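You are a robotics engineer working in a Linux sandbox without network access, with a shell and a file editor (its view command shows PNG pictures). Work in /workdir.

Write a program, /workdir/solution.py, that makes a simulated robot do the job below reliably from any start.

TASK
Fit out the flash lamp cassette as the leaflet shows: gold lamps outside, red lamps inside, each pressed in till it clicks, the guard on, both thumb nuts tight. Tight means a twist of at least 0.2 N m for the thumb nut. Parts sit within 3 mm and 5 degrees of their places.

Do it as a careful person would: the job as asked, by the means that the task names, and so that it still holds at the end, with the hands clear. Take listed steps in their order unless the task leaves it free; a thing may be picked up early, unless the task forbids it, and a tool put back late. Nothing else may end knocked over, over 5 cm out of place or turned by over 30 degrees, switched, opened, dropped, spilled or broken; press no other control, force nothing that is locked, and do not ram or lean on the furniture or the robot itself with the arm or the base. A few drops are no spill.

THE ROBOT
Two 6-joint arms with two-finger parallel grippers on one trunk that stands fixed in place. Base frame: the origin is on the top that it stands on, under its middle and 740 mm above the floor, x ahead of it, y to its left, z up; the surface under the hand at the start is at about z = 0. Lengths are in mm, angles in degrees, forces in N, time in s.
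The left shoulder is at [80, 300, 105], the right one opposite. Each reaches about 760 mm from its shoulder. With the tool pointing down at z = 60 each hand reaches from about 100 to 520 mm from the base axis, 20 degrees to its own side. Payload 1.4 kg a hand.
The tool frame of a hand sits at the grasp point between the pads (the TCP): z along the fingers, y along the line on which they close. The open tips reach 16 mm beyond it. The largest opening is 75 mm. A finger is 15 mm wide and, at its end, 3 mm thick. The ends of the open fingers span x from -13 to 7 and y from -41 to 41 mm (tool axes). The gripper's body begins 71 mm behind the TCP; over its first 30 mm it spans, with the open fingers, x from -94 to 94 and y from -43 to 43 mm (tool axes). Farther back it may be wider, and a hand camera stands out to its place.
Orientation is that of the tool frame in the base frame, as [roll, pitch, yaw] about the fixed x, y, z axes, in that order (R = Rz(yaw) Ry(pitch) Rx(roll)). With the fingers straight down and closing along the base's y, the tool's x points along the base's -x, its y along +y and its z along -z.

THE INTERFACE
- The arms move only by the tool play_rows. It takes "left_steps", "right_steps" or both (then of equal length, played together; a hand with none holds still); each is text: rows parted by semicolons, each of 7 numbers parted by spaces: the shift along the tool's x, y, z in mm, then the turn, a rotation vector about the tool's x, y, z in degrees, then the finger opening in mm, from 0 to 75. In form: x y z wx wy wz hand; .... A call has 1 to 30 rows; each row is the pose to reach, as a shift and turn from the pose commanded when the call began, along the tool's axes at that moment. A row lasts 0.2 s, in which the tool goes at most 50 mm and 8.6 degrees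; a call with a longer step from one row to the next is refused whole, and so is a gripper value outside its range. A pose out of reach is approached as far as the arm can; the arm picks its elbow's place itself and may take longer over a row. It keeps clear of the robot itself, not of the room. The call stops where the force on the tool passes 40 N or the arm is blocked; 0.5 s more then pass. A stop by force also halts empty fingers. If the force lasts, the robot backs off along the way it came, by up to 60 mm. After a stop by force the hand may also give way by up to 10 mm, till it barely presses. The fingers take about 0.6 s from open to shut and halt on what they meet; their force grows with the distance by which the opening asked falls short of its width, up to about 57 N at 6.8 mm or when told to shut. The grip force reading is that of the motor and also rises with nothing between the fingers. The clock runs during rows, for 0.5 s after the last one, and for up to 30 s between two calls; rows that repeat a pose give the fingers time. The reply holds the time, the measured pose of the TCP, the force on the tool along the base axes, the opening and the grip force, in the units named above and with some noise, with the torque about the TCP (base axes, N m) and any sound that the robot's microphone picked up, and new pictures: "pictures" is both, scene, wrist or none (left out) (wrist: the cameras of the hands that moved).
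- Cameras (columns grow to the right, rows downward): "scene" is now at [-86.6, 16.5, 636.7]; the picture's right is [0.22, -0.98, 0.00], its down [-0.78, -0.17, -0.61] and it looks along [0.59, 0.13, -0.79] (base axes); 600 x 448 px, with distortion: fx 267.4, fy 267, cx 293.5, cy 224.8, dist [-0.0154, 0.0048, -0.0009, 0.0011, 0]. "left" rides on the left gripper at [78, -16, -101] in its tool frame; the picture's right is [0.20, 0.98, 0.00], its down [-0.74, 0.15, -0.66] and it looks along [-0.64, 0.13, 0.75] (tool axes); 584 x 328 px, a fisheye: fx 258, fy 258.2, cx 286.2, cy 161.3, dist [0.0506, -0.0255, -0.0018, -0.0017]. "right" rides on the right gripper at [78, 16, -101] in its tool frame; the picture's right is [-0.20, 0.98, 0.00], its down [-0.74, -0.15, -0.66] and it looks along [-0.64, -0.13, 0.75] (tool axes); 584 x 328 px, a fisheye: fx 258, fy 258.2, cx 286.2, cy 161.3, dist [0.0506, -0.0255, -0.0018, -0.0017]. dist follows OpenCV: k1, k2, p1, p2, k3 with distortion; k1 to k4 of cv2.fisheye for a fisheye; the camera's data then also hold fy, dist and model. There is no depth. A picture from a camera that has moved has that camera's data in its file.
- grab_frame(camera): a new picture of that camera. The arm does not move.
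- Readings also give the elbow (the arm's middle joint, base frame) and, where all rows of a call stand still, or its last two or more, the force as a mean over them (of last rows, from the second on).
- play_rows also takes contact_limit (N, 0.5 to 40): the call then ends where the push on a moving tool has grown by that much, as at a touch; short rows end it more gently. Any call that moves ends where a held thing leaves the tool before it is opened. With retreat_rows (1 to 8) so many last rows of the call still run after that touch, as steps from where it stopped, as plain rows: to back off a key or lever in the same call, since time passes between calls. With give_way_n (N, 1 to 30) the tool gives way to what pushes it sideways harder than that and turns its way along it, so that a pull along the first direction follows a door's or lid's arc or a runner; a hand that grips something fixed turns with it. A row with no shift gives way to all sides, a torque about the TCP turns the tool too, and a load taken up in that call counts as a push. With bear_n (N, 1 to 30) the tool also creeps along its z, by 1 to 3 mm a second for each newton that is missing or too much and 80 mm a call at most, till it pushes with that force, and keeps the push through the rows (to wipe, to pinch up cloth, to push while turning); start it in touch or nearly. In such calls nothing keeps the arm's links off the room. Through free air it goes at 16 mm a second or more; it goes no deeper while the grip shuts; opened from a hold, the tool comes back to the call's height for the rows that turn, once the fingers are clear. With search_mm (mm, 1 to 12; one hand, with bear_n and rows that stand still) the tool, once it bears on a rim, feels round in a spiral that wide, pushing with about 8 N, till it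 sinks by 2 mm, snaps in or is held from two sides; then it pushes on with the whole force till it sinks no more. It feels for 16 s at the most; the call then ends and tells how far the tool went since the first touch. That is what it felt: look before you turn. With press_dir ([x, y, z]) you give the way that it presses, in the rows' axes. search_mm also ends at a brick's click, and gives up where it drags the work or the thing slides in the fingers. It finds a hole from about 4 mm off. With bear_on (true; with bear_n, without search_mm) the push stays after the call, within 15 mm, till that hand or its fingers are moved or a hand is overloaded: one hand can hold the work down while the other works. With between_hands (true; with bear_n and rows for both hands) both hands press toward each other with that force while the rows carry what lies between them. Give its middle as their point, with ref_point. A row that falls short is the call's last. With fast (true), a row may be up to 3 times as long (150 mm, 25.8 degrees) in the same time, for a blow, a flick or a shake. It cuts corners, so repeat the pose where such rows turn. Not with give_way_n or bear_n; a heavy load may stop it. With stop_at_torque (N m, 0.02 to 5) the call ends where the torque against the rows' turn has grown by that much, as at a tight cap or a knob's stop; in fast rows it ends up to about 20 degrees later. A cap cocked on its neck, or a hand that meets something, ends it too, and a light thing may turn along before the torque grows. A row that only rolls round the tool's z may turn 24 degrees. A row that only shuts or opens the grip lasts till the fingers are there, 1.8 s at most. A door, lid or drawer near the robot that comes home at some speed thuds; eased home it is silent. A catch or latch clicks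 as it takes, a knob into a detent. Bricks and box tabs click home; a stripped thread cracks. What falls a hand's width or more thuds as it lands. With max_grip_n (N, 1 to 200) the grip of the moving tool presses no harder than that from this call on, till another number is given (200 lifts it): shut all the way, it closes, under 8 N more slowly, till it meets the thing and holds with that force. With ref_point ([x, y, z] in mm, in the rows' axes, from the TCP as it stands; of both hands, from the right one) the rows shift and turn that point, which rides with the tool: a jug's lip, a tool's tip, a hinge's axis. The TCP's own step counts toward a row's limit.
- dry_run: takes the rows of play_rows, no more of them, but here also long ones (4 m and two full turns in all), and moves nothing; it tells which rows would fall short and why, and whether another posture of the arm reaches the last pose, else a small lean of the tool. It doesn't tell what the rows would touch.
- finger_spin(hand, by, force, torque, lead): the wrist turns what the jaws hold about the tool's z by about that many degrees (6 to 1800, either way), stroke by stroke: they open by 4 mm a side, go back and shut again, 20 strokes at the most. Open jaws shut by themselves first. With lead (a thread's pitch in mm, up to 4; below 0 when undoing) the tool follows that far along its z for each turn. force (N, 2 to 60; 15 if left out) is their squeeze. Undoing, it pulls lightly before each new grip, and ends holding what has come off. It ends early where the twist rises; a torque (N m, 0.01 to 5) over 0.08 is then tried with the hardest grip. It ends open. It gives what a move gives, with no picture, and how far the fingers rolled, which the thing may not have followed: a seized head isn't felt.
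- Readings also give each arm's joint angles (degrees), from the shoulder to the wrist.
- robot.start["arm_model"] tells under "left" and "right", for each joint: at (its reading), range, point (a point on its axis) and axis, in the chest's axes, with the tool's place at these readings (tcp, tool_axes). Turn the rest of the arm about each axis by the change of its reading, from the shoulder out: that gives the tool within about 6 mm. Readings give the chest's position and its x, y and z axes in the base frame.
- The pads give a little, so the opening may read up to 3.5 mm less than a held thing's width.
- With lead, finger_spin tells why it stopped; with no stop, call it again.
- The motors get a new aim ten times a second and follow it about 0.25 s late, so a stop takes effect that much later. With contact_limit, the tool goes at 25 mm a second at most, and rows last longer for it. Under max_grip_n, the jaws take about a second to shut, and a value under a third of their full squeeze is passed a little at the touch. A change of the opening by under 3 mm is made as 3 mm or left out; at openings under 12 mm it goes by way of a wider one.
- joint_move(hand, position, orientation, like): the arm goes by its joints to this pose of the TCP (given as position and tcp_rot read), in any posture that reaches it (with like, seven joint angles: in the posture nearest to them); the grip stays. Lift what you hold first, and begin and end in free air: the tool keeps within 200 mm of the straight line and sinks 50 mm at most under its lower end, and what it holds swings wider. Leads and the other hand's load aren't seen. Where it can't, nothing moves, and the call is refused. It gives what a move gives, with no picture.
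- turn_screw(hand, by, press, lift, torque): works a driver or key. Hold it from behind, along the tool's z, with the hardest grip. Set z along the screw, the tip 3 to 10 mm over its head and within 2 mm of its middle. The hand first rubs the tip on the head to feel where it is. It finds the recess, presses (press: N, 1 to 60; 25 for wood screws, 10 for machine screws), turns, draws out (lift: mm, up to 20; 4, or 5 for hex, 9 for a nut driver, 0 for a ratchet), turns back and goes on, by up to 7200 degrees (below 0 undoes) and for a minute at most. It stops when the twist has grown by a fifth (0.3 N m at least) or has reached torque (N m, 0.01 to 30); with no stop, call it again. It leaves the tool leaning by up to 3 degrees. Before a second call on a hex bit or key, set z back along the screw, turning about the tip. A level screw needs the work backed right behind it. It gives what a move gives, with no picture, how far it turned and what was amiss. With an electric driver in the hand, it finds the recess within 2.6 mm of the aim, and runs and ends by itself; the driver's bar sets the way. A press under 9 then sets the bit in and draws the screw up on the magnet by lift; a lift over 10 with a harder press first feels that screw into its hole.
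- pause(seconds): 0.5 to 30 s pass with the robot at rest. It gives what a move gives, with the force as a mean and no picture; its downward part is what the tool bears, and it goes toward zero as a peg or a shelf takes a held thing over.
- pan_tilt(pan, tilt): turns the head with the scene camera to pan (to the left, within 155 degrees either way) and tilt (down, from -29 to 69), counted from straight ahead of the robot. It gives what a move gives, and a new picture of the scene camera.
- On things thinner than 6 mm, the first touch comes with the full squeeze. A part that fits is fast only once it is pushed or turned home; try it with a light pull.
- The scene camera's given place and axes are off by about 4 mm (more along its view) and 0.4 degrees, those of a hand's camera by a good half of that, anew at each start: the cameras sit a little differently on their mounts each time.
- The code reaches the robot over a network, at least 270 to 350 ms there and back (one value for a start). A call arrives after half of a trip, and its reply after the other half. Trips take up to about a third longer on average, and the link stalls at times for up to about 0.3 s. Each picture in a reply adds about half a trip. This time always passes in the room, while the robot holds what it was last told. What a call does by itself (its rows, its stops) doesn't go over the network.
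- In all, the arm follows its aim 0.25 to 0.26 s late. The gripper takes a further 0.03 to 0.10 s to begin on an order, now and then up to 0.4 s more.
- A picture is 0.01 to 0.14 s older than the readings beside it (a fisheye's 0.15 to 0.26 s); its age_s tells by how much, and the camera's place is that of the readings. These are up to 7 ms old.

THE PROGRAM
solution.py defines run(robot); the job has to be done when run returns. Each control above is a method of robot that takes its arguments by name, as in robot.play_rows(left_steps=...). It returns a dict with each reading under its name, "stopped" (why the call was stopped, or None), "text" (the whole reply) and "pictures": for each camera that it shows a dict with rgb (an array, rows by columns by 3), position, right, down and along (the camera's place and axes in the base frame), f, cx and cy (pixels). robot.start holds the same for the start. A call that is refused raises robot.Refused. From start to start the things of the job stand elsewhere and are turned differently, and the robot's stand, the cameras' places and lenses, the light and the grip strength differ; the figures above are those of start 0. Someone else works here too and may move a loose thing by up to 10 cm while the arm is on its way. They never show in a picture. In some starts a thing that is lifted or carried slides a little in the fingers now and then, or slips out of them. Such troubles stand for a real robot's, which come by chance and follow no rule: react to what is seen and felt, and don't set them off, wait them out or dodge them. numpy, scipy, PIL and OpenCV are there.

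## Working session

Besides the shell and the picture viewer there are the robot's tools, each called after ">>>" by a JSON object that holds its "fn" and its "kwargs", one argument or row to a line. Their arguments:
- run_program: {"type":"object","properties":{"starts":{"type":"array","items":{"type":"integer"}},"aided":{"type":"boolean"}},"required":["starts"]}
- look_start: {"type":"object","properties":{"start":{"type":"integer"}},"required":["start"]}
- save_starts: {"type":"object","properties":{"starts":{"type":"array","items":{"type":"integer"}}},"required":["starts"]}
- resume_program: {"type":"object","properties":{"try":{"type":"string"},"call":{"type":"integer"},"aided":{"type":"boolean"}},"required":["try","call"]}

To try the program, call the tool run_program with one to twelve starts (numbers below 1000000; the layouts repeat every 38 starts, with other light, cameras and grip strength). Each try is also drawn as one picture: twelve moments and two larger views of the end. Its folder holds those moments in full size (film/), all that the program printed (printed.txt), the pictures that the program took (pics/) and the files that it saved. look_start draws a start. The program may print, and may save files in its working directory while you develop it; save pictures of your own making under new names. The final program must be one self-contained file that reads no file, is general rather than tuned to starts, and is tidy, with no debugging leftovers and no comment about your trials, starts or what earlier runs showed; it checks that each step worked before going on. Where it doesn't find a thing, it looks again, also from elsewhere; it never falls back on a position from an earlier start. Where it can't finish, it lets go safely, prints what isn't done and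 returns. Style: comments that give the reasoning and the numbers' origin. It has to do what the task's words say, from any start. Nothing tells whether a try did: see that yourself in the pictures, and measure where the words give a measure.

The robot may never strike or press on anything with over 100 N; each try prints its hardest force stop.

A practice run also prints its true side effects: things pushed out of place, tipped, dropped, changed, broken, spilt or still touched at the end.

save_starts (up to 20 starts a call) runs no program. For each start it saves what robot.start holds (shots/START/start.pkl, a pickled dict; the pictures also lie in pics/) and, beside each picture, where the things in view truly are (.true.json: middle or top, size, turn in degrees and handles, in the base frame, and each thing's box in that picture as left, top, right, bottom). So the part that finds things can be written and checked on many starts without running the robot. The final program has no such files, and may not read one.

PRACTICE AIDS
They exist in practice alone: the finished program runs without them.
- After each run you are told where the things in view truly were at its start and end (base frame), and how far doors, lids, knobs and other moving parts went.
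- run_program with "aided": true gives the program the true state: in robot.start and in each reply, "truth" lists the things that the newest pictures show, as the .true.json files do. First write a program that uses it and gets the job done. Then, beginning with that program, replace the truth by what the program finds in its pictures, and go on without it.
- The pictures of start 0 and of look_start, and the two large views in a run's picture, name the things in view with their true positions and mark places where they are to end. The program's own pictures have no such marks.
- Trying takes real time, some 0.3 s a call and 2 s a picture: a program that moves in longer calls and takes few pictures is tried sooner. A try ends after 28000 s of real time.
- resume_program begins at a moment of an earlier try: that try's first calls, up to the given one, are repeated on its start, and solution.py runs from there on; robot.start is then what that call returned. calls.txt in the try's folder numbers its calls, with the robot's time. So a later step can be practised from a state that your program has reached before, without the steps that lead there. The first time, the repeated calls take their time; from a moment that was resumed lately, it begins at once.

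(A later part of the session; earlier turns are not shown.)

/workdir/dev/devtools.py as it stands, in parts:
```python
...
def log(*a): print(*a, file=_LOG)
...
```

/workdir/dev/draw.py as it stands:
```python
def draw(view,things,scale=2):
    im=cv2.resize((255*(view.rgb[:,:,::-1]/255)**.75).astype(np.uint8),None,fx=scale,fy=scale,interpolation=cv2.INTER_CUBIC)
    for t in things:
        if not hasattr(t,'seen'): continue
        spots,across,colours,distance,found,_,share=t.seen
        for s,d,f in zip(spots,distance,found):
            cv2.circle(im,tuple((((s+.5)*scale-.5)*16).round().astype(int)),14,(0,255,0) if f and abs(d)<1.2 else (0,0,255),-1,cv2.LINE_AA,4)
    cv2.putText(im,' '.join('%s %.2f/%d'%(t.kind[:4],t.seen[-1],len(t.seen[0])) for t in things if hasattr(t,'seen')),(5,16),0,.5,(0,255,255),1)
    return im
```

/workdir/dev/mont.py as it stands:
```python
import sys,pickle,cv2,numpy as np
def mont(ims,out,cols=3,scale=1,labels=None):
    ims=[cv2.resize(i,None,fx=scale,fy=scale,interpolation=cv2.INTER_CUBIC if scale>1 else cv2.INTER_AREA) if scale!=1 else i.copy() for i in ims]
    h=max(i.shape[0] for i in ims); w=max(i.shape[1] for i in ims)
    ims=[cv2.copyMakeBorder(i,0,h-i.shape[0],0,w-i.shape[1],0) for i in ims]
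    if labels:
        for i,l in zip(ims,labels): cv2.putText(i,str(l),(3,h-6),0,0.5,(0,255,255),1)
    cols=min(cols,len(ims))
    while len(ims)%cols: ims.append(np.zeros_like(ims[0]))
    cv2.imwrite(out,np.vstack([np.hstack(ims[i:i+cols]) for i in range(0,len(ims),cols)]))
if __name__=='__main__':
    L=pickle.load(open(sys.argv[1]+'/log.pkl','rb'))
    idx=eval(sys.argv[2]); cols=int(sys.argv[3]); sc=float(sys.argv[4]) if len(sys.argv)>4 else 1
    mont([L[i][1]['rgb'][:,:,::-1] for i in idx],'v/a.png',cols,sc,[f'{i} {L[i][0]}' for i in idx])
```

View /workdir/v/a.png

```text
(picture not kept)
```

```bash
cd /workdir && cat src/c_* src/e_*
```

```text
# ---------------------------------------------------------------- pictures

TABLE_RGB = np.array([80.0, 100.0, 89.0])   # the green top in a camera without a cast


class View:
    """One picture: its lens, its colour classes and, as a function of the filter's
    state, the camera's pose. `masks` are (shape, pose in the camera's axes) of the hand."""

    def __init__(self, picture, camera, state, masks=(), table=TABLE_RGB):
        self.camera, self.masks = camera, masks
        self.rgb = picture["rgb"].astype(np.float32)
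        self.focal = np.array([picture["f"], picture["fy"]])
        self.middle = np.array([picture["cx"], picture["cy"]])
        self.dist, self.fisheye = picture["dist"], picture["model"] == "fisheye"
        self.usable = self._usable_pixels()
        self.table = self._table_colour(camera(state), table)
        self.classes = self._classes(cv2.GaussianBlur(self.rgb, (0, 0), 0.6) * TABLE_RGB / self.table)

    def pixels(self, points):
        """Picture positions of points given in the camera's axes (OpenCV's two lens models)."""
        side, depth, k = points[..., :2], points[..., 2], self.dist
        if self.fisheye:
            angle = np.arctan2(length(side), depth)
            a2 = np.minimum(angle, 1.4) ** 2
            spot = unit(side) * (angle * (1 + a2 * (k[0] + a2 * (k[1] + a2 * (k[2] + a2 * k[3])))))[..., None]
        else:
            spot = np.clip(side / np.maximum(depth, 1)[..., None], -2, 2)
            r2 = (spot ** 2).sum(-1, keepdims=True)
            skew = np.array([k[3], k[2]])
            spot = spot * (1 + r2 * (k[0] + r2 * (k[1] + r2 * k[4])) + 2 * (spot @ skew)[..., None]) + r2 * skew
        return spot * self.focal + self.middle

    @staticmethod
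    def sample(image, pixels):
        return map_coordinates(image, [pixels[..., 1], pixels[..., 0]], order=1)

    def _usable_pixels(self):
        """All but the rim, the fisheye's black corners and what the hand covers."""
        rows, columns = np.indices(self.rgb.shape[:2])
        usable = np.zeros(rows.shape, np.float32)
        usable[3:-3, 3:-3] = 1
        if self.fisheye:
            usable[np.hypot(columns - self.middle[0], rows - self.middle[1]) > 280] = 0
        for shape, frame in self.masks:
            for points in shape.pieces:
                # Straight edges bend in a fisheye, so their middles are projected too.
                middles = ((points[:, None] + points) / 2).reshape(-1, 3)
                outline = cv2.convexHull(self.pixels(carry(frame, middles)).round().astype(np.int32))
                cv2.fillConvexPoly(usable, outline, 0)
        return usable

    def _table_colour(self, camera, otherwise):
        """Cast and exposure differ, so the greenish pixels that fall on the table set the white."""
        spots = self.pixels(carry(inverse(camera), grid(range(100, 620, 12), range(-450, 560, 12), [0])))
        spots = spots[self.sample(self.usable, spots) > 0.5].astype(int)
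        colours = cv2.blur(self.rgb, (5, 5))[spots[:, 1], spots[:, 0]] + 1
        red, green, blue = np.log(colours).T
        excess = green - (red + blue) / 2       # 0.16 on the table under any cast, near 0 on grey
        on_table = (excess > 0.11) & (excess < 0.3) & (np.abs(red - blue) < 0.6) & (colours[:, 1] > 50)
        return np.median(colours[on_table], axis=0) if on_table.sum() > 100 else otherwise

    @staticmethod
    def _classes(rgb):
        """How well each pixel fits each colour class, from 0 to 1. The limits lie between the
        parts' colours: log(G/R), log(G/B) is (0.2, 0.1) on the table, (-1.5, -0.1) on a red
        lamp, (-0.3, 1.2) on brass or a gold lamp, (0.6, -0.6) on a bar and about 0 on grey."""
        red, green, blue = np.moveaxis(np.log(rgb + 8), -1, 0)
        level = rgb.mean(-1) / TABLE_RGB.mean()
        out = {"blue": ramp(blue - red, 0.35, 0.8) * ramp(blue - green, 0.05, 0.3),
               "gold": ramp(green - blue, 0.2, 0.6) * ramp(red - green, 0.9, 0.6) * ramp(red - blue, 0.1, 0.4),
               "red": ramp(red - green, 0.1, 0.6) * ramp(green - blue, 0.6, 0.3)}
        plain = 1 - np.maximum.reduce(list(out.values()))
        out["table"] = plain * ramp(green - red, 0.07, 0.15) * ramp(level, 0.4, 0.55) * ramp(level, 1.8, 1.5)
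        # Darkness goes on beyond 1, so that a black part still stands out from its shadow.
        out["dark"] = plain * np.maximum(2 * np.log(0.85 / (level + 0.01)), 0) * (1 - out["table"])
        out["pale"] = plain * ramp(level, 0.6, 0.9) * (1 - out["table"])
        out["hole"] = 1 - out["pale"]
        # A cap's top is brighter than all round it but the reflector, and 0.11 yellower than that.
        out["cream"] = plain * np.maximum(6 * (np.minimum(red, green) - blue) + 1.5 * np.log(level + 0.01), 0)
        return out

    def edges(self, spots, outward, colours, reach):
        """Seek where each spot's colour class ends, within its reach in pixels along its outward
        direction. Gives the distances and which of them were found."""
        most = np.ceil(reach.max(initial=1))
        steps = np.arange(-most - 1.5, most + 1.6, 0.5)
        lines = spots[:, None] + outward[:, None] * steps[:, None]
        profile = np.zeros(lines.shape[:2])
        for colour in set(colours):
            profile[colours == colour] = self.sample(self.classes[colour], lines[colours == colour])
        away = np.abs(steps[3:-3]) / reach[:, None]
        drop = (profile[:, :-6] - profile[:, 6:]) * (away <= 1)
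        best = (drop - 0.2 * away).argmax(1)
        distance = steps[3:-3][best]
        # To a fraction of a pixel, the edge is where the colour is half way between its sides.
        across = np.arange(-2, 2.1, 0.5)
        for _ in range(2):
            lines = spots[:, None] + outward[:, None] * (distance[:, None] + across)[..., None]
            rgb = np.stack([self.sample(self.rgb[..., c], lines) for c in range(3)], -1)
            rgb -= rgb[:, -1:]
            inner = np.clip((rgb * rgb[:, :1]).sum(2) / ((rgb[:, :1] ** 2).sum(2) + 1e-6), 0, 1)
            distance = distance + np.clip(0.25 * (inner[:, 1:] + inner[:, :-1]).sum(1) - 2, -1, 1)
        return distance, drop[np.arange(len(best)), best] > 0.4

    def plan_view(self, camera, xs, ys, z, colour):
        """A colour class laid on a level plane: 1 for it, -1 against it, 0 where unseen."""
        points = np.stack(np.broadcast_arrays(xs[:, None], ys[None], float(z)), -1)
        spots = self.pixels(carry(inverse(camera), points)).astype(np.float32)
        evidence = ((2 * np.minimum(self.classes[colour], 1) - 1) * self.usable).astype(np.float32)
        return cv2.remap(evidence, spots[..., 0], spots[..., 1], cv2.INTER_LINEAR)


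def mirrored(xs, ys):
    return np.unique(np.concatenate([grid(xs, ys) * signs for signs in grid(ENDS, ENDS)]), axis=0)


def circle(radius, count):
    return drum(radius, [0], sides=count)[:, :2]


def lamp_pattern(colour):
    return [(0.35, colour, 1, mirrored(range(6, 84, 12), [0])),
            (0.30, "pale", 5, mirrored((93, 98, 103), [0])),
            (0.20, "table", 0, mirrored(range(10, 80, 20), [14])),
            (0.15, "table", 0, mirrored([124], (0, 6)))]


# What a part looks like from above: (weight, colour class, height, spots). A weight below
# zero wants the class absent. The weights of a pattern add up to 1, a perfect score.
PATTERNS = {
    "red": lamp_pattern("red"),
    "gold": lamp_pattern("gold"),
    "cassette": [(0.30, "blue", 38, mirrored((119, 131), range(10, 80, 15))),
                 (0.20, "blue", 38, mirrored((119, 125, 131), (90, 99))),
                 (-0.15, "blue", 38, mirrored((119, 125, 131), (112, 120))),
                 (-0.15, "blue", 42, mirrored((108, 142), range(10, 100, 20))),
                 (-0.20, "table", 20, mirrored(range(10, 80, 20), range(10, 100, 20)))],
    "guard": [(0.30, "dark", 15, mirrored([0], range(6, 95, 11))),
              (0.35, "pale", 1, mirrored((119, 131), range(10, 95, 14))),
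              (0.20, "table", 1, mirrored((32, 85, 105), (0, 38, 76))),
              (0.15, "table", 1, np.concatenate([mirrored([143], range(10, 95, 28)), mirrored((0, 125), [112])]))],
    "guarded": [(0.25, "dark", 55, mirrored([0], range(6, 95, 11))),
                (0.25, "pale", 44, mirrored((119, 131), range(24, 95, 14))),
                (0.20, "red", 25, mirrored(range(40, 84, 12), (0, 38))),
                (0.15, "gold", 25, mirrored(range(40, 84, 12), [76])),
                (0.15, "table", 0, np.concatenate([mirrored([175], range(10, 95, 28)), mirrored((0, 100), [140])]))],
    "nut": [(0.5, "dark", 14, np.concatenate([circle(5, 4), circle(10, 8)])),
            (0.5, "table", 14, circle(24, 16))],
    # The leaflet's frame is at the middle of its foot, with y toward the robot.
    "leaflet": [(0.35, "table", 0, grid(range(-200, 201, 25), [14])),
                (0.20, "table", 0, grid((-230, 230), (0, -20))),
                (-0.25, "table", 12, grid(range(-200, 201, 25), [-6])),
                (-0.20, "table", 40, grid((-195, 195), (-21, -30)))],
}


def search(view, camera, kind, level, low, high, count=1, step=3.0):
    """The best matches of a part's pattern between two corners, its frame at height `level`,
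    as (score, pose), best first."""
    pattern = PATTERNS[kind]
    radius = max(length(spots).max() for *_, spots in pattern)
    rim = int(radius / step) + 1
    xs, ys = (np.arange(low[i] - rim * step, high[i] + rim * step, step) for i in (0, 1))
    layers = [view.plan_view(camera, xs, ys, level + z, colour) * (weight / len(spots))
              for weight, colour, z, spots in pattern]
    rows, columns = len(xs) - 2 * rim, len(ys) - 2 * rim
    best, best_yaw = np.full((rows, columns), -1, np.float32), np.zeros((rows, columns))
    for yaw in [0] if kind == "nut" else np.arange(0, 180, 2.0):
        score = np.zeros_like(best)
        for layer, (*_, spots) in zip(layers, pattern):
            for i, j in (spots @ turn(Z * yaw)[:2, :2].T / step).round().astype(int) + rim:
                score += layer[i:i + rows, j:j + columns]
        best_yaw[score > best] = yaw
        best = np.maximum(best, score)
    found = []
    for _ in range(count):
        i, j = np.unravel_index(best.argmax(), best.shape)
        found.append((float(best[i, j]), flat_pose(xs[i + rim], ys[j + rim], level, best_yaw[i, j])))
        # Strike out the weaker matches of the same part: those centred on its outline.
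        spots = grid(xs[rim:rim + rows], ys[rim:rim + columns], [level])
        near = np.abs(carry(inverse(found[-1][1]), spots)[:, :2]) < (max(radius, 24), 20)
        best[near.all(1).reshape(best.shape)] = -1
    return found


# ---------------------------------------------------------------- the filter

class Filter:
    """Mean and covariance of all that is estimated, in blocks of numbers."""

    def __init__(self):
        self.x, self.cov = np.zeros(0), np.zeros((0, 0))

    def add(self, spread, mean=0.0):
        block = slice(len(self.x), len(self.x) + len(spread))
        self.x = np.append(self.x, np.broadcast_to(mean, len(spread)))
        self.cov = np.pad(self.cov, (0, len(spread)))
        self.loosen(block, spread)
        return block

    def loosen(self, block, spread, keep=1.0):
        """Keep a share of what is known of a block, and add new doubt."""
        self.x[block] *= keep
        self.cov[block] *= keep
        self.cov[:, block] *= keep
        self.cov[block, block] += np.diag(np.square(spread))

    def guesses(self, count):
        """The mean, and some other likely states."""
        values, vectors = np.linalg.eigh(self.cov)
        draws = np.random.default_rng(0).normal(size=(count, len(self.x)))
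        return [self.x, *(self.x + draws @ (vectors * np.sqrt(np.abs(values))) @ vectors.T)]

    @staticmethod
    def linearise(function, x):
        """A pose that depends on the state, and how a change of the state nudges it."""
        poses = function(x + 0.01 * np.eye(len(x) + 1, len(x), -1))
        return poses[0], gap(poses[0], poses[1:]).T / 0.01

    def solve(self, x, rows, misses):
        """One Gauss-Newton step from x: the state that best fits the prior and
        misses + rows @ change = 0 (unit noise), and its covariance."""
        information = rows.T @ rows
        cov = self.cov @ np.linalg.inv(np.eye(len(x)) + information @ self.cov)
        return self.x + cov @ (information @ (x - self.x) - rows.T @ misses), (cov + cov.T) / 2

    def learn(self, function, noise):
        """Take in that a function of the state has been found to be zero."""
        values = function(self.x + 0.01 * np.eye(len(self.x) + 1, len(self.x), -1)) / noise
        self.x, self.cov = self.solve(self.x, (values[None, 1:] - values[0]) / 0.01, values[:1])


class Thing:
    """A part and its estimated pose, on the table or riding on a holder (an arm or another part)."""

    def __init__(self, estimate, kind, shape=None):
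        self.estimate, self.kind, self.shape = estimate, kind, shape or SHAPES[kind]
        self.block = estimate.add(np.zeros(6))
        self.frame = self.holder = self.pivot = None

    def put(self, frame, spread, holder=None, pivot=(0, 0, 0)):
        """Set its pose, in the holder's frame if it has one, and the doubt about that pose:
        shifts along its own axes and turns about the pivot."""
        self.frame, self.holder, self.pivot = frame, holder, np.array(pivot)
        self.estimate.loosen(self.block, spread, keep=0)

    def doubt(self, spread):
        self.estimate.loosen(self.block, spread)

    def local(self, x=None):
        change = nudge((self.estimate.x if x is None else x)[..., self.block])
        return self.frame @ pose(self.pivot) @ change @ pose(-self.pivot)

    def at(self, x=None):
        return self.holder.at(x) @ self.local(x) if self.holder else self.local(x)


def visible_outline(view, thing, others, x):
    """The points of a thing's outline that the picture should show as colour edges:
    the points, their pixels, the outward directions there and the colour classes."""
    camera = view.camera(x)
    frame = inverse(camera) @ thing.at(x)
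    eye = inverse(frame)[:3, 3]
    pixel = 1 / view.focal[0]
    points, outward, piece = thing.shape.outline(eye, 3 * pixel)
    outward = outward * (length(points - eye) * pixel)[:, None]     # now about a pixel long
    colours = thing.shape.colours[piece]
    probes = np.concatenate([points - 1.5 * outward, points + 2.5 * outward])
    depth, colour = thing.shape.hit(eye, probes)
    for other in others:
        into = inverse(other.at(x)) @ thing.at(x)
        other_depth, other_colour = other.shape.hit(carry(into, eye[None])[0], carry(into, probes))
        colour, depth = np.where(other_depth < depth, other_colour, colour), np.minimum(other_depth, depth)
    (inner, outer), outer_depth = np.split(colour, 2), depth[len(points):]
    seen = (inner == colours) & (outer_depth > 0.98) & ((outer != colours) | np.isinf(outer_depth))
    spots = view.pixels(carry(frame, points))
    across = unit(view.pixels(carry(frame, points + outward)) - spots)
    # Seen at a slant, the outward direction is no longer square to the edge; make it so.
    along = unit(view.pixels(carry(frame, points + np.cross(unit(points - eye), outward))) - spots)
    across = unit(across - along * (across * along).sum(1, keepdims=True))
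    if thing.kind != "finger":
        seen &= np.minimum(*(view.sample(view.usable, spots + 3 * side * across) for side in ENDS)) > 0.9
    return points[seen], spots[seen], across[seen], colours[seen]


def edge_rows(view, thing, points, across, x):
    """Where outline points fall in the picture at state x, and how a change of the state
    moves them across their edges."""
    frame, by_state = Filter.linearise(lambda s: inverse(view.camera(s)) @ thing.at(s), x)
    spots = view.pixels(carry(frame @ nudge(0.01 * np.eye(7, 6, -1)), points))
    return spots[0], ((spots[1:] - spots[0]) * across).sum(2).T / 0.01 @ by_state


# A state that fits a picture, and the share of each thing's outline that then lies on an edge.
Fit = namedtuple("Fit", "x cov shares")


def fit_outlines(estimate, view, things, scenery, hint=None):
    """Fit the things' outlines to a picture's edges; `scenery` may hide them. A `hint` is the first
    thing's pose in the camera's axes as a search found it; the fit then starts from there."""
    x = estimate.x.copy()
    for _ in range(0 if hint is None else 3):
        frame, by_state = estimate.linearise(lambda s: inverse(view.camera(s)) @ things[0].at(s), x)
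        doubt = np.array([2, 2, 8, 3, 3, 2])    # a search tells x, y and yaw better than the rest
        x = estimate.solve(x, by_state / doubt[:, None], gap(hint, frame) / doubt)[0]
    shares, cov = {}, estimate.cov
    for most in (10, 6, 3, 2) if hint is None else (14, 10, 10, 6, 3, 2):
        pairs = []
        for thing in things:
            others = [other for other in dict.fromkeys(things + scenery) if other is not thing and other.kind != "finger"]
            points, spots, across, colours = visible_outline(view, thing, others, x)
            rows = edge_rows(view, thing, points, across, x)[1]
            doubt = np.sqrt(np.maximum((rows @ estimate.cov * rows).sum(1), 0))
            distance, found = view.edges(spots, across, colours, np.minimum(2 + 2.5 * doubt, most))
            shares[thing] = (found & (np.abs(distance) < 1.2)).sum() / max(len(found), 12)
            targets = spots + across * distance[:, None]
            pairs.append((thing, *(values[found] for values in (points, across, targets, colours))))
            thing.seen = (spots, across, colours, distance, found, points, shares[thing])  # DEV
        for _ in range(2):
            tables = []
            for thing, points, across, targets, colours in pairs:
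                spots, rows = edge_rows(view, thing, points, across, x)
                misses = ((spots - targets) * across).sum(1)
                # Neighbouring points err alike: a thing's points count as 30 good to 0.5 pixels.
                # Far ones count less, as they may belong to some other edge.
                weight = 1 / (0.5 * np.sqrt(max(len(points) / 30, 1) * (1 + (3 * misses / most) ** 2)))
                table = np.column_stack([rows, misses]) * weight[:, None]
                # Blur and gloss swell or shrink all edges of one colour by some 0.4 pixels: discount that.
                for alike in (weight * (colours == colour) for colour in set(colours)):
                    common = (1 - 1 / np.sqrt(1 + 0.4 ** 2 * alike @ alike)) / (alike @ alike)
                    table -= common * np.outer(alike, alike @ table)
                tables.append(table)
            table = np.concatenate(tables)
            x, cov = estimate.solve(x, table[:, :-1], table[:, -1])
    return Fit(x, cov, shares)
```

```bash
cd /workdir && cat src/a_*; grep -n "nut" runs/029_start7/log.txt | grep pic | head -8 | cut -c1-150; cat dev/lib.py | head -60; cat dev/km.py
```

```text
"""Fit out the flash lamp cassette: red lamps, gold lamps, guard, thumb nuts.

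The arms' readings are some degrees off, while the parts have about a millimetre
of play. So every picture is matched, edge by edge, with 3-D models of the parts,
and one Kalman filter learns from these matches both where the parts are and how
each arm errs. A part is steered home with it and its seat in the same picture.

Units: mm, degrees, N. A pose is a 4 x 4 matrix. A "read" pose is one as the
motors tell it; all others are true poses in the base frame.
"""
import itertools
import re
from collections import namedtuple

import cv2
import numpy as np
from scipy.ndimage import map_coordinates
from scipy.spatial import ConvexHull
from scipy.spatial.transform import Rotation


class Trouble(Exception):
    """A step did not work; the text says what was seen or felt."""


# ---------------------------------------------------------------- geometry
# These helpers take single values as well as stacks of them.

X, Y, Z = np.eye(3)


def turn(vector):
    """Rotation matrix of a rotation vector in degrees."""
    vector = np.asarray(vector, float)
    flat = Rotation.from_rotvec(vector.reshape(-1, 3), degrees=True).as_matrix()
    return flat.reshape(vector.shape + (3,))


def pose(place=(0, 0, 0), rotation=np.eye(3)):
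    place, rotation = np.asarray(place, float), np.asarray(rotation, float)
    out = np.zeros(np.broadcast_shapes(place.shape[:-1], rotation.shape[:-2]) + (4, 4))
    out[..., :3, :3], out[..., :3, 3], out[..., 3, 3] = rotation, place, 1
    return out


def flat_pose(x, y, z, yaw):
    return pose([x, y, z], turn(Z * yaw))


def inverse(frame):
    return np.linalg.inv(frame)


def carry(frame, points):
    """Points (n x 3) given in a frame, seen from outside that frame."""
    return points @ np.swapaxes(frame[..., :3, :3], -1, -2) + frame[..., None, :3, 3]


def nudge(six):
    """Pose from a shift and a rotation vector."""
    six = np.asarray(six, float)
    return pose(six[..., :3], turn(six[..., 3:]))


def gap(start, end):
    """Shift and rotation vector that lead from one pose to another, in the first one's axes."""
    step = inverse(start) @ end
    vector = Rotation.from_matrix(step[..., :3, :3].reshape(-1, 3, 3)).as_rotvec(degrees=True)
    return np.concatenate([step[..., :3, 3], vector.reshape(step.shape[:-2] + (3,))], -1)


def apart(one, other):
    """The level distance between two poses."""
    return length((one - other)[..., :2, 3])


def about(point, vector):
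    """The motion that turns the world by a rotation vector about a point."""
    return pose(point, turn(vector)) @ pose(-np.asarray(point, float))


def raised(frame, height):
    return pose(np.multiply.outer(height, Z)) @ frame


def backed(tool, distance):
    """A tool pose drawn back along the fingers."""
    return tool @ pose(np.multiply.outer(distance, -Z))


def hand_pose(place, yaw, pitch=0.0, roll=0.0):
    """Fingers down and the camera looking toward `yaw`; then the tips swung that way by
    `pitch` and to the left by `roll`."""
    swing = turn(np.multiply.outer(yaw, Z)) @ turn(np.multiply.outer(roll, X)) @ turn(np.multiply.outer(pitch, -Y))
    return pose(place, swing @ np.diag([-1.0, 1, -1]))


def heading(vector):
    return np.degrees(np.arctan2(vector[..., 1], vector[..., 0]))


def length(vector):
    return np.linalg.norm(vector, axis=-1)


def unit(vector):
    return vector / (length(vector)[..., None] + 1e-9)


def ramp(value, zero, one):
    return np.clip((value - zero) / (one - zero), 0, 1)


def grid(*axes):
    return np.array(list(itertools.product(*axes)), float)
275:  pic 055 find nut 1.00/34 | nut [145 260   9]/45/0 err [ 2.3  0.1 -0. ]
279:  pic 056 see nut 1.00/48 | nut [145 260   9]/45/0 err [ 3.  -0.5 -0. ]
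283:  pic 057 see nut 0.96/28 | nut [145 260   9]/45/0 err [ 3.6 -0.2 -0. ]
297:  pic 058 find nut 1.00/30 | nut [157 200   9]/-70/0 err [ 4.6  0.1 -0. ]
301:  pic 059 see nut 1.00/46 | nut [157 200   9]/-70/0 err [ 3.8 -0.7 -0. ]
305:  pic 060 see nut 0.81/31 | nut [157 200   9]/-70/0 err [ 3.5  0.1 -0. ]
309:  pic 061 see cass 0.79/94 guar 0.93/246 nut 1.00/31 |  guar in cass [-0.9 -1.1 50. ] tilt 0 err [ 0.4  1.  -0. ] nut in cass [-126.1    3.8  100.
311:  pic 062 see cass 0.73/92 guar 0.93/260 nut 0.97/31 |  guar in cass [-0.9 -1.1 50. ] tilt 0 err [ 0.3  0.9 -0. ] nut in cass [-126.4   -3.2   76.
import glob,pickle,json,sys,time
sys.path.insert(0,'/workdir/dev')
_src=''.join(open(f).read() for f in sorted(glob.glob('/workdir/src/[a-y]_*.py')))
open('/workdir/v/_lib.py','w').write(_src)
exec(compile(_src,'/workdir/v/_lib.py','exec'))
from mont import mont
np.set_printoptions(precision=2,suppress=True,linewidth=220)
def shot(s): return pickle.load(open(f'/workdir/shots/{s}/start.pkl','rb'))
def truth(s):
    t={}
    for c in ['scene','left','right']:
        for th in json.load(open(f'/workdir/shots/{s}/pics/000_{c}.true.json'))['things']: t[(th['name'],tuple(th['centre']))]=th
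    return list(t.values())
def given(p): return pose(p['position'],Rotation.from_matrix(np.array([p['right'],p['down'],p['along']]).T).as_matrix())
exec(open('/workdir/dev/draw.py').read())
import sys,cv2
sys.path.insert(0,'/workdir/dev')
from mont import mont
idx=eval(sys.argv[2]); cols=int(sys.argv[3]) if len(sys.argv)>3 else 3; sc=float(sys.argv[4]) if len(sys.argv)>4 else .5
import glob
d=sorted(glob.glob('/workdir/runs/'+sys.argv[1]+'*'))[0]
mont([i for i in (cv2.imread(d+'/k%03d.jpg'%i) for i in idx) if i is not None],'/workdir/v/a.png',cols,sc)
```

```bash
cd /workdir && python3 dev/km.py 029_start7 "[55,56,57,61]" 2 0.75; python3 - <<'E'
import re,glob
# nut heights at tight, and lamp failures in start 20
for f in sorted(glob.glob('/workdir/runs/029*/log.txt')):
    L=open(f).read().split('\n')
    print(f.split('/')[3],[ [m for m in L[:i] if m.startswith('nut at')][-1] for i,l in enumerate(L) if l.startswith('DONE thumb')], max([l for l in L if l.startswith('nut at')] or ['']))
E
python3 dev/sm.py 029
```

```text
029_start10 ['nut at 43.4 True', 'nut at 43.0 True'] nut at 49.7 True
029_start18 ['nut at 43.7 True', 'nut at 43.7 True'] nut at 49.8 True
029_start20 ['nut at 43.9 True', 'nut at 43.5 True'] nut at 49.6 True
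029_start21 [] 
029_start37 ['nut at 42.5 True', 'nut at 43.5 True'] nut at 49.2 True
029_start7 ['nut at 43.8 True', 'nut at 43.5 True'] nut at 50.1 True
029_start7 tips -0.5..0.9 reL(0.0) z1/2 c1@15 | reL(0.2) z2/1 c1@12 | reL(0.2) z3/0 c1@12 | goL(0.0) z1/1 c1@15 | goR(0.2) z1/2 c1@18 | guL(0.0) z-1/0 | nuL>(2.9) nuL(0.7) z-0 t0.41 | nuL(0.0) z-0 t0.36 |
029_start10 tips -1.0..3.0 reL(0.0) z1/2 c1@15 | reR(0.0) z2/2 c1@18 | reR(0.4) z2/4 c1@18 | goR(0.0) z2/1 c1@15 | goR(0.0) z1/2 c1@18 | guL(0.0) z-1/-0 | nuL(2.0) z-1 t0.32 | x x nuL>(4.2) nuL(0.0) z-0 t0.35 |
029_start18 tips -1.6..7.8 reL(0.0) z1/2 c1@15 | reL(0.1) z2/2 c1@18 | reL(1.0) z1/4 c1@21 | goL(0.0) z1/2 c1@12 | goR(0.6) z2/3 c1@18 | guL(2.1) z-0/0 | nuL(0.3) nuL(0.3) z-1 t0.37 | x x x nuL(0.1) nuL(0.1) x nuL(0.1) z1 t0.38 |
029_start20 tips -0.7..1.7 reL(0.0) z1/1 c1@18 | reL(0.0) z2/3 c1@15 | reL(1.6) z2/13 z2/13 z3/11 z3/10 !![the red lamp stays up on the rim of its place]@194 reL(2.4) reL(1.8) z2/13 z2/11 z3/12 z2/11 !![the red lamp stays up on the rim of its place]@280 reR>(1.7) reL(0.0) z1/2 c1@21 | goL(0.0) z1/3 c1@15 | goL(0.0) z1/3 c1@21 | x guL(0.0) z-1/0 | nuL(0.9) z-1 t0.36 | nuL(0.4) z-1 t0.36 |
029_start21 tips -1.4..0.5 reL(0.0) z2/2 c1@15 | reR(0.3) !![the red lamp has slipped out of the fingers]@84 reR(2.3) !![the red lamp is not where it should be]@101 reR(0.4) !![the red lamp is not where it should be]@130 reR(0.4) z8/7 z9/7 z10/17 z9/13 !![the red lamp stays up on the rim of its place]@219 reR(0.4) !![the red lamp is not where it should be]@248 reR(0.3) !![the red lamp is not where it should be]@277 reR(0.4) !![the red lamp is not where it should be]@306 reR(0.4) z8/13 z9/8 z10/9 z10/11 !![the red lamp stays up on the rim of its place]@395 STOPPED the red lamp could not be fitted
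029_start37 tips -0.2..0.6 reR(0.0) reR(0.2) z3/0 c1@18 | reR(0.2) z1/2 c1@15 | reR(0.1) z1/2 c1@18 | goR(0.0) z2/2 c1@15 | goR(0.0) z1/2 c1@12 | guL(0.0) z-1/-0 | nuL(0.0) z-1 t0.44 | x x nuL>(2.5) nuL(0.1) z-1 t0.40 |
```

View /workdir/v/a.png

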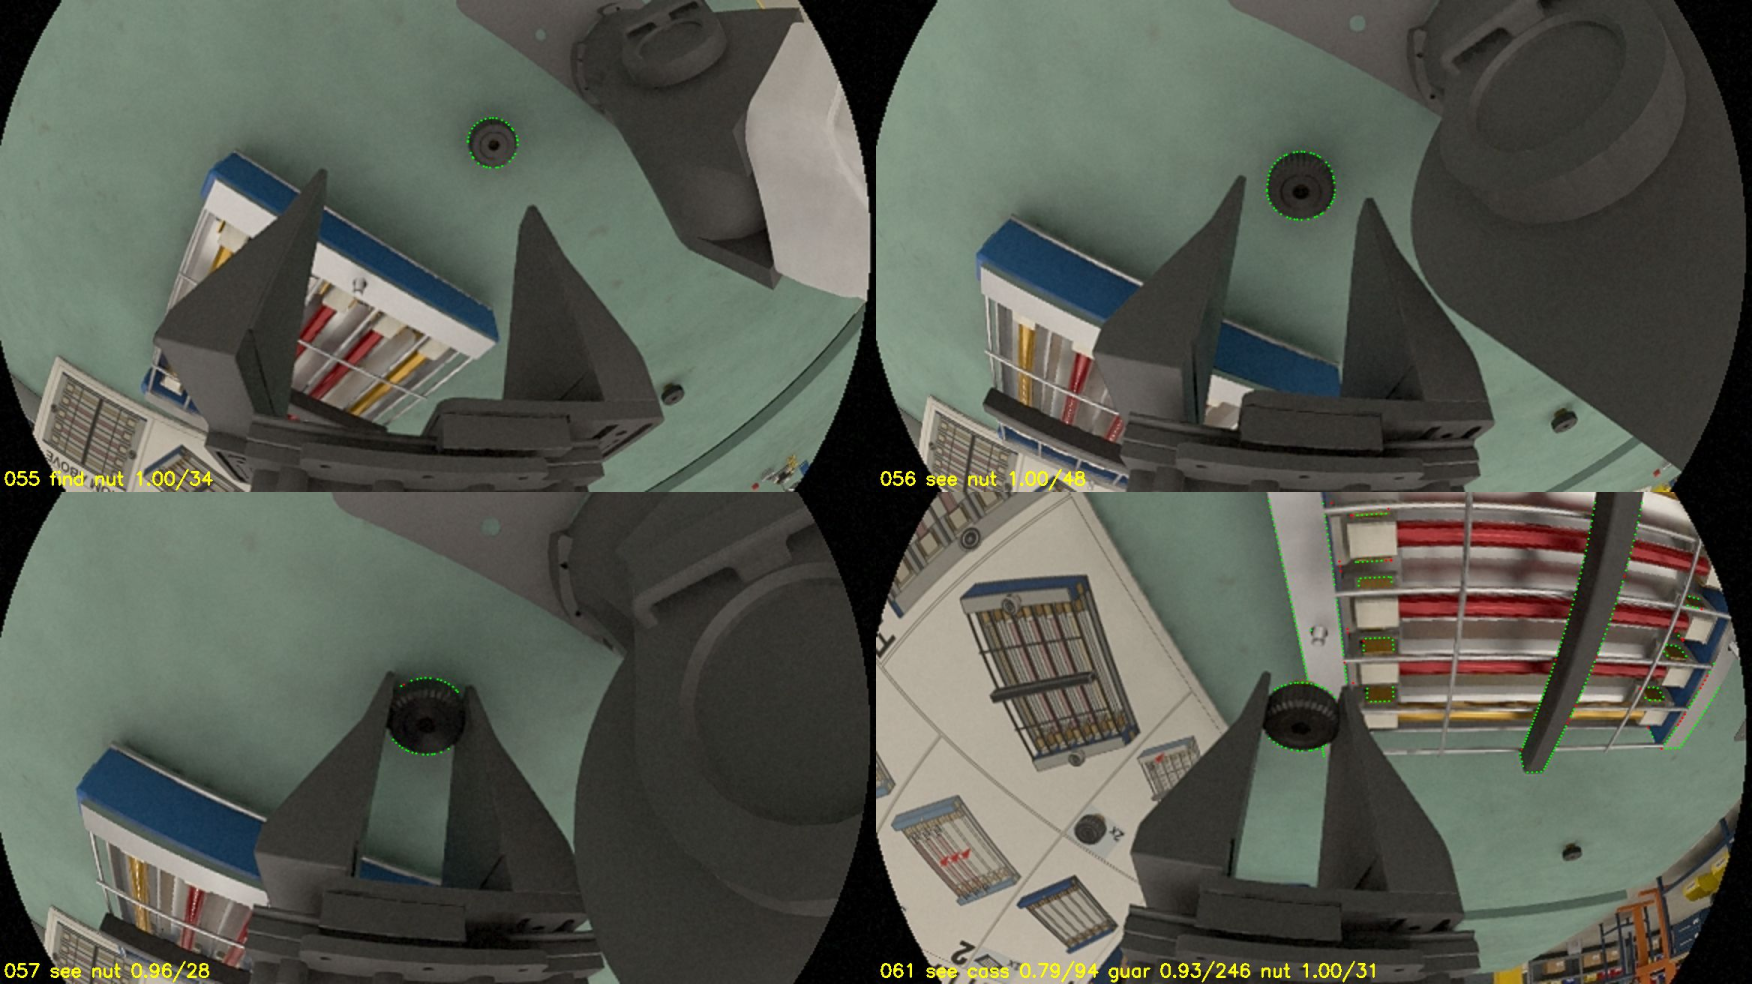

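```bash
cd /workdir && sed -n 108,196p runs/029_start20/log.txt | cut -c1-190
```

```text
clicked 1 at 15
  [ 189.0] l  3 [354.9 308.6  33.1] F [ 0.2 -0.2  0.8] w 29.8 g 0 tw 0.03    
  [ 190.9] l  5 [350.4 309.   57. ] F [ 0.2 -0.6 -1.6] w 29.8 g 0 tw -0.02    
  [ 192.6] l  4 [350.4 308.9  92.1] F [-0.5 -0.3 -2. ] w 29.8 g 0 tw -0.02    
DONE red lamp
  [ 195.7] l 11 [227.5 539.4 136.7] F [-1.3 -2.7 -1.9] w 29.8 g 0 tw -0.01    
stock: cassette 0.75 [402. 269.] leaflet 1.00 [628. 226.]
   gold 0.87 372,-125 gold 0.82 444,-83 guard 0.66 396,625 guard 0.58 393,601 nut 0.99 150,256 nut 0.98 273,430 red 0.76 525,-137
  [ 204.1] l 24 [536.3   7.5  79.1] F [-6.2  3.  -1.2] w 75.0 g 0 tw 0.04    
find red 0.89:0.96
  pic 025 find red 0.96/76 | red [ 520 -138    9]/-101/0 err [-0.3  5.7 -0.1]
  [ 206.2] l  3 [535.9   6.6  76. ] F [ 2.5 -1.3  0.3] w 30.4 g 0 tw -0.02    
PLAN red left home cost 1.6 {'_pitch': 25.0, '_roll': 18.0, '_back': 54.0} [ 519.7 -132.3] -> [394.9 228.2] 0.0
  [ 210.4] l 13 [521.2 -61.1  38.5] F [ 0.8 -0.9  1. ] w 30.4 g 0 tw 0.01    
  pic 026 see red 0.92/117 | red [ 520 -138    9]/-101/0 err [ 0.6  4.7 -0.1]
  [ 214.1] l 13 [529.9 -72.6  22.3] F [-2.6  2.2 -0.2] w 30.4 g 0 tw 0.02    
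  [ 215.8] l  3 [529.9 -72.5  21.5] F [ 1.4 -1.1  1.1] w 10.5 g 57 tw 0.00    
  tips at 1.7
  pic 027 see red 0.90/52 | red [ 523 -138    9]/-101/0 err [ 0.8  5.3 -0. ]
  [ 217.9] l  5 [522.3 -62.9  34.7] F [ 5.5 -5.2 -0.2] w 10.5 g 57 tw 0.03    
  [ 219.8] l  5 [522.2 -60.3  94.5] F [ 3.5 -3.2  0.3] w 10.5 g 57 tw -0.01    
  [ 223.7] l 15 [337.9 229.3  97.2] F [ 1.3 -1.4 -0.2] w 10.5 g 57 tw 0.03    
  pic 028 see cass 0.80/163 red 0.82/55 |  red in cass [-5.1 41.7 85. ] tilt 2 err [ 3.  -0.2  1.4]
  [ 227.4] l 13 [336.9 231.3  61.3] F [ 1.9  0.  -0.4] w 10.5 g 57 tw 0.00    
  pic 029 see cass 0.80/303 red 0.78/54 |  red in cass [-3.5 36.8 49. ] tilt 1 err [ 3.5 -0.3  1.5]
over [ 0.  0. 26.] [ 0.   1.2 25.7  0.   1.7 27.3] in hand [-0.9  0.2 -0.7 -0.7  0.2  0.3]
  [ 230.9] l 12 [336.4 231.2  53.1] F [ 0.3 -0.7 -0.3] w 10.5 g 57 tw -0.05    
  pic 030 see cass 0.82/296 red 0.76/54 |  red in cass [-2.8 39.  40. ] tilt 1 err [ 2.8 -0.8  1.5]
over [ 0.  0. 18.] [-0.  -0.5 17.4 -0.   0.3 17.5] in hand [-0.6  0.2 -0.6 -0.7  0.   0.4]
  [ 234.7] l 13 [339.7 230.3  40.7] F [-0.8  0.2  0.5] w 10.5 g 57 tw 0.03    
  [ 237.9] l 12 [333.5 230.6  40.2] F [-0.1 -0.1  0.2] w 10.5 g 57 tw 0.02    
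  [ 241.4] l 13 [336.1 230.8  39.9] F [-2.5 -0.4  3. ] w 10.5 g 58 tw 0.13    
  [ 243.0] l  4 [335.6 230.4  39.4] F [-2.6 -0.7  7.1] w 10.5 g 57 tw 0.09    
  pic 031 see cass 0.81/295 red 0.90/60 |  red in cass [-3.  40.9 31. ] tilt 4 err [ 3.6 -1.8  0.5]
over [-0.  0. -2.] [-0.4 -1.4  2.5 -0.7 -0.8 12.6] in hand [-1.3  0.1  1.2 -0.7 -1.8  0.3]
  [ 245.0] l  4 [336.5 230.7  40.8] F [ 0.1 -2.1  4.8] w 10.5 g 57 tw 0.11    
  [ 248.4] l 13 [335.  232.1  61.4] F [ 0.8 -0.4 -0.9] w 10.5 g 57 tw -0.01    
  pic 032 see cass 0.81/299 red 0.78/58 |  red in cass [-0.8 39.2 48. ] tilt 1 err [ 3.6 -1.8  1.4]
over [-1.9  0.5 26. ] [-2.8  0.8 25.6 -2.8  0.3 25.1] in hand [-1.3  0.3  1.2 -0.7 -1.7  0.4]
  [ 252.1] l 12 [335.1 231.9  53. ] F [-0.9  0.8 -1.7] w 10.5 g 57 tw 0.01    
  pic 033 see cass 0.82/293 red 0.77/61 |  red in cass [-1.7 38.1 40. ] tilt 1 err [ 3.4 -1.   1.7]
over [-1.9  0.5 18. ] [-1.8  0.8 17.1 -1.8  1.2 18.3] in hand [-1.   0.2  1.4 -0.7 -1.9  0.3]
  [ 255.6] l 12 [335.1 231.6  53.6] F [-0.4 -0.7  0. ] w 10.5 g 57 tw 0.02    
  pic 034 see cass 0.80/289 red 0.80/61 |  red in cass [-0.9 40.2 41. ] tilt 1 err [ 2.7 -2.1  0.9]
over [-1.9  0.5 18. ] [-1.8 -0.1 17.9 -1.8 -0.1 18. ] in hand [-0.9  0.2  1.3 -0.7 -1.9  0.3]
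  [ 259.4] l 13 [337.4 230.5  40.6] F [ 0.9 -0.9  0.3] w 10.5 g 57 tw 0.00    
  [ 262.6] l 12 [333.1 230.6  40.7] F [ 0.3 -0.8 -0.2] w 10.5 g 57 tw -0.01    
  [ 266.1] l 13 [336.  230.5  40. ] F [-2.  -0.8  2.9] w 10.5 g 57 tw 0.08    
  [ 267.7] l  4 [335.6 230.   39.5] F [-1.2  0.2  6.5] w 10.5 g 57 tw 0.05    
  pic 035 see cass 0.80/296 red 0.85/65 |  red in cass [-3.1 41.9 31. ] tilt 4 err [ 3.3 -1.6  0.7]
over [-1.9  0.5 -2. ] [-0.1 -1.7  2.4 -0.3 -2.9 13. ] in hand [-1.2 -0.2  3.1 -0.7 -3.6 -0. ]
  [ 269.6] l  4 [336.5 230.4  40.4] F [-2.8  0.6  1.4] w 10.5 g 57 tw 0.08    
  [ 273.1] l 13 [338.5 231.6  61.6] F [-0.9  0.  -0.6] w 10.5 g 58 tw -0.03    
  pic 036 see cass 0.78/309 red 0.74/61 |  red in cass [-3.9 39.8 49. ] tilt 2 err [ 3.5 -2.   0.7]
over [ 1.9 -0.5 26. ] [ 0.4  0.  26.3  0.4  0.3 25. ] in hand [-1.5 -0.2  2.9 -0.7 -3.3 -0.1]
  [ 276.6] l 12 [339.6 230.6  53. ] F [ 0.3 -0.3  0.1] w 10.5 g 57 tw 0.01    
  pic 037 see cass 0.82/302 red 0.81/62 |  red in cass [-6.  40.6 41. ] tilt 2 err [ 3.7 -1.7  0.6]
over [ 1.9 -0.5 18. ] [ 2.3 -0.6 17.3  2.3 -1.1 17.9] in hand [-1.3 -0.2  2.9 -0.7 -3.4 -0.1]
  [ 280.1] l 12 [339.5 231.2  53.7] F [ 0.5  0.6 -0.3] w 10.5 g 57 tw -0.08    
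  pic 038 see cass 0.81/302 red 0.82/62 |  red in cass [-5.7 38.6 41. ] tilt 2 err [ 3.5 -1.   1.2]
over [ 1.9 -0.5 18. ] [ 2.3  0.5 18.   2.3  0.3 18.4] in hand [-1.  -0.2  3.  -0.7 -3.6 -0.1]
  [ 283.7] l 12 [338.6 230.7  53.5] F [-0.1 -1.  -0.3] w 10.5 g 57 tw -0.02    
  pic 039 see cass 0.80/309 red 0.81/62 |  red in cass [-5.  40.7 40. ] tilt 1 err [ 3.5 -1.5  1.5]
over [ 1.9 -0.5 18. ] [ 1.5 -0.9 17.8  1.5 -1.5 17.2] in hand [-1.  -0.3  3.  -0.7 -3.6 -0.2]
  [ 287.3] l 12 [339.  231.2  54.2] F [-1.1  0.7 -0.5] w 10.5 g 57 tw -0.03    
  pic 040 see cass 0.83/307 red 0.83/63 |  red in cass [-4.8 38.7 42. ] tilt 2 err [ 2.7 -1.2  0.8]
over [ 1.9 -0.5 18. ] [ 2.   0.3 18.3  2.   0.8 19.3] in hand [-0.8 -0.3  3.1 -0.7 -3.7 -0.2]
  [ 291.0] l 13 [340.4 230.4  40.6] F [ 0.4  0.2 -0.3] w 10.5 g 57 tw -0.02    
  [ 294.3] l 12 [336.8 230.   41.1] F [ 1.1 -0.1  0.1] w 10.5 g 58 tw -0.05    
  [ 297.7] l 13 [340.4 229.8  40.5] F [-0.6 -1.8  4.1] w 10.5 g 57 tw 0.08    
  [ 299.4] l  4 [339.9 229.1  39.8] F [-2.   0.9  6.8] w 10.5 g 57 tw 0.03    
  pic 041 see cass 0.73/306 red 0.89/63 |  red in cass [-7.2 42.4 32. ] tilt 4 err [ 3.9 -2.1 -0.9]
over [ 1.9 -0.5 -2. ] [ 3.4 -2.   3.2  3.2 -2.6 11. ] in hand [-1.8 -0.5  3.8 -0.7 -4.5 -0.4]
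  [ 301.3] l  4 [341.  229.7  41.4] F [-0.7 -1.7  3.4] w 10.5 g 57 tw 0.05    
  [ 304.8] l 13 [334.1 232.2  61.5] F [-0.5  0.2  0.3] w 10.5 g 57 tw 0.01    
  pic 042 see cass 0.77/293 red 0.77/64 |  red in cass [ 0.1 40.3 49. ] tilt 2 err [ 4.6 -2.4  0.2]
over [-3.9  1.  26. ] [-4.7  0.3 25.7 -4.7 -0.2 24.7] in hand [-2.3 -0.3  3.7 -0.7 -4.2 -0.4]
  [ 308.3] l 12 [334.2 232.3  53.2] F [0.6 0.2 0.4] w 10.5 g 58 tw -0.00    
  pic 043 see cass 0.78/296 red 0.86/65 |  red in cass [ 0.2 39.3 42. ] tilt 3 err [ 3.4 -2.1  0.1]
over [-3.9  1.  18. ] [-3.7  0.3 17.1 -3.7  1.2 19.1] in hand [-1.7 -0.5  4.2 -0.7 -4.7 -0.4]
  [ 312.1] l 13 [336.6 229.9  41.7] F [0.5 0.1 0.7] w 10.5 g 57 tw -0.03    
  [ 315.3] l 12 [333.4 230.1  42.2] F [ 0.6 -1.   2.5] w 10.5 g 57 tw -0.04    
  [ 318.8] l 13 [336.5 230.4  40.5] F [-1.2 -1.1  3.5] w 10.5 g 57 tw 0.01    
  [ 320.4] l  4 [335.9 230.   39.9] F [-1.5 -0.5  7.4] w 10.5 g 57 tw 0.11    
  pic 044 see cass 0.84/297 red 0.88/64 |  red in cass [-3.3 42.9 31. ] tilt 4 err [ 4.  -2.8 -0.5]
over [-3.9  1.  -2. ] [-0.7 -2.   3.2 -0.8 -2.4  9.9] in hand [-1.8 -0.7  4.3 -0.7 -5.  -0.6]
  [ 322.4] l  4 [336.9 230.2  40.9] F [-0.5 -1.1  2.6] w 10.5 g 57 tw 0.05    
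TROUBLE the red lamp stays up on the rim of its place
  [ 324.0] l  4 [336.4 229.9  49.5] F [-0.4 -0.3 -2.1] w 10.5 g 57 tw 0.04    
```

```bash
cd /workdir && python3 dev/km.py 029_start20 "[27,30,31,44]" 2 0.85
```

```text
(no output)
```

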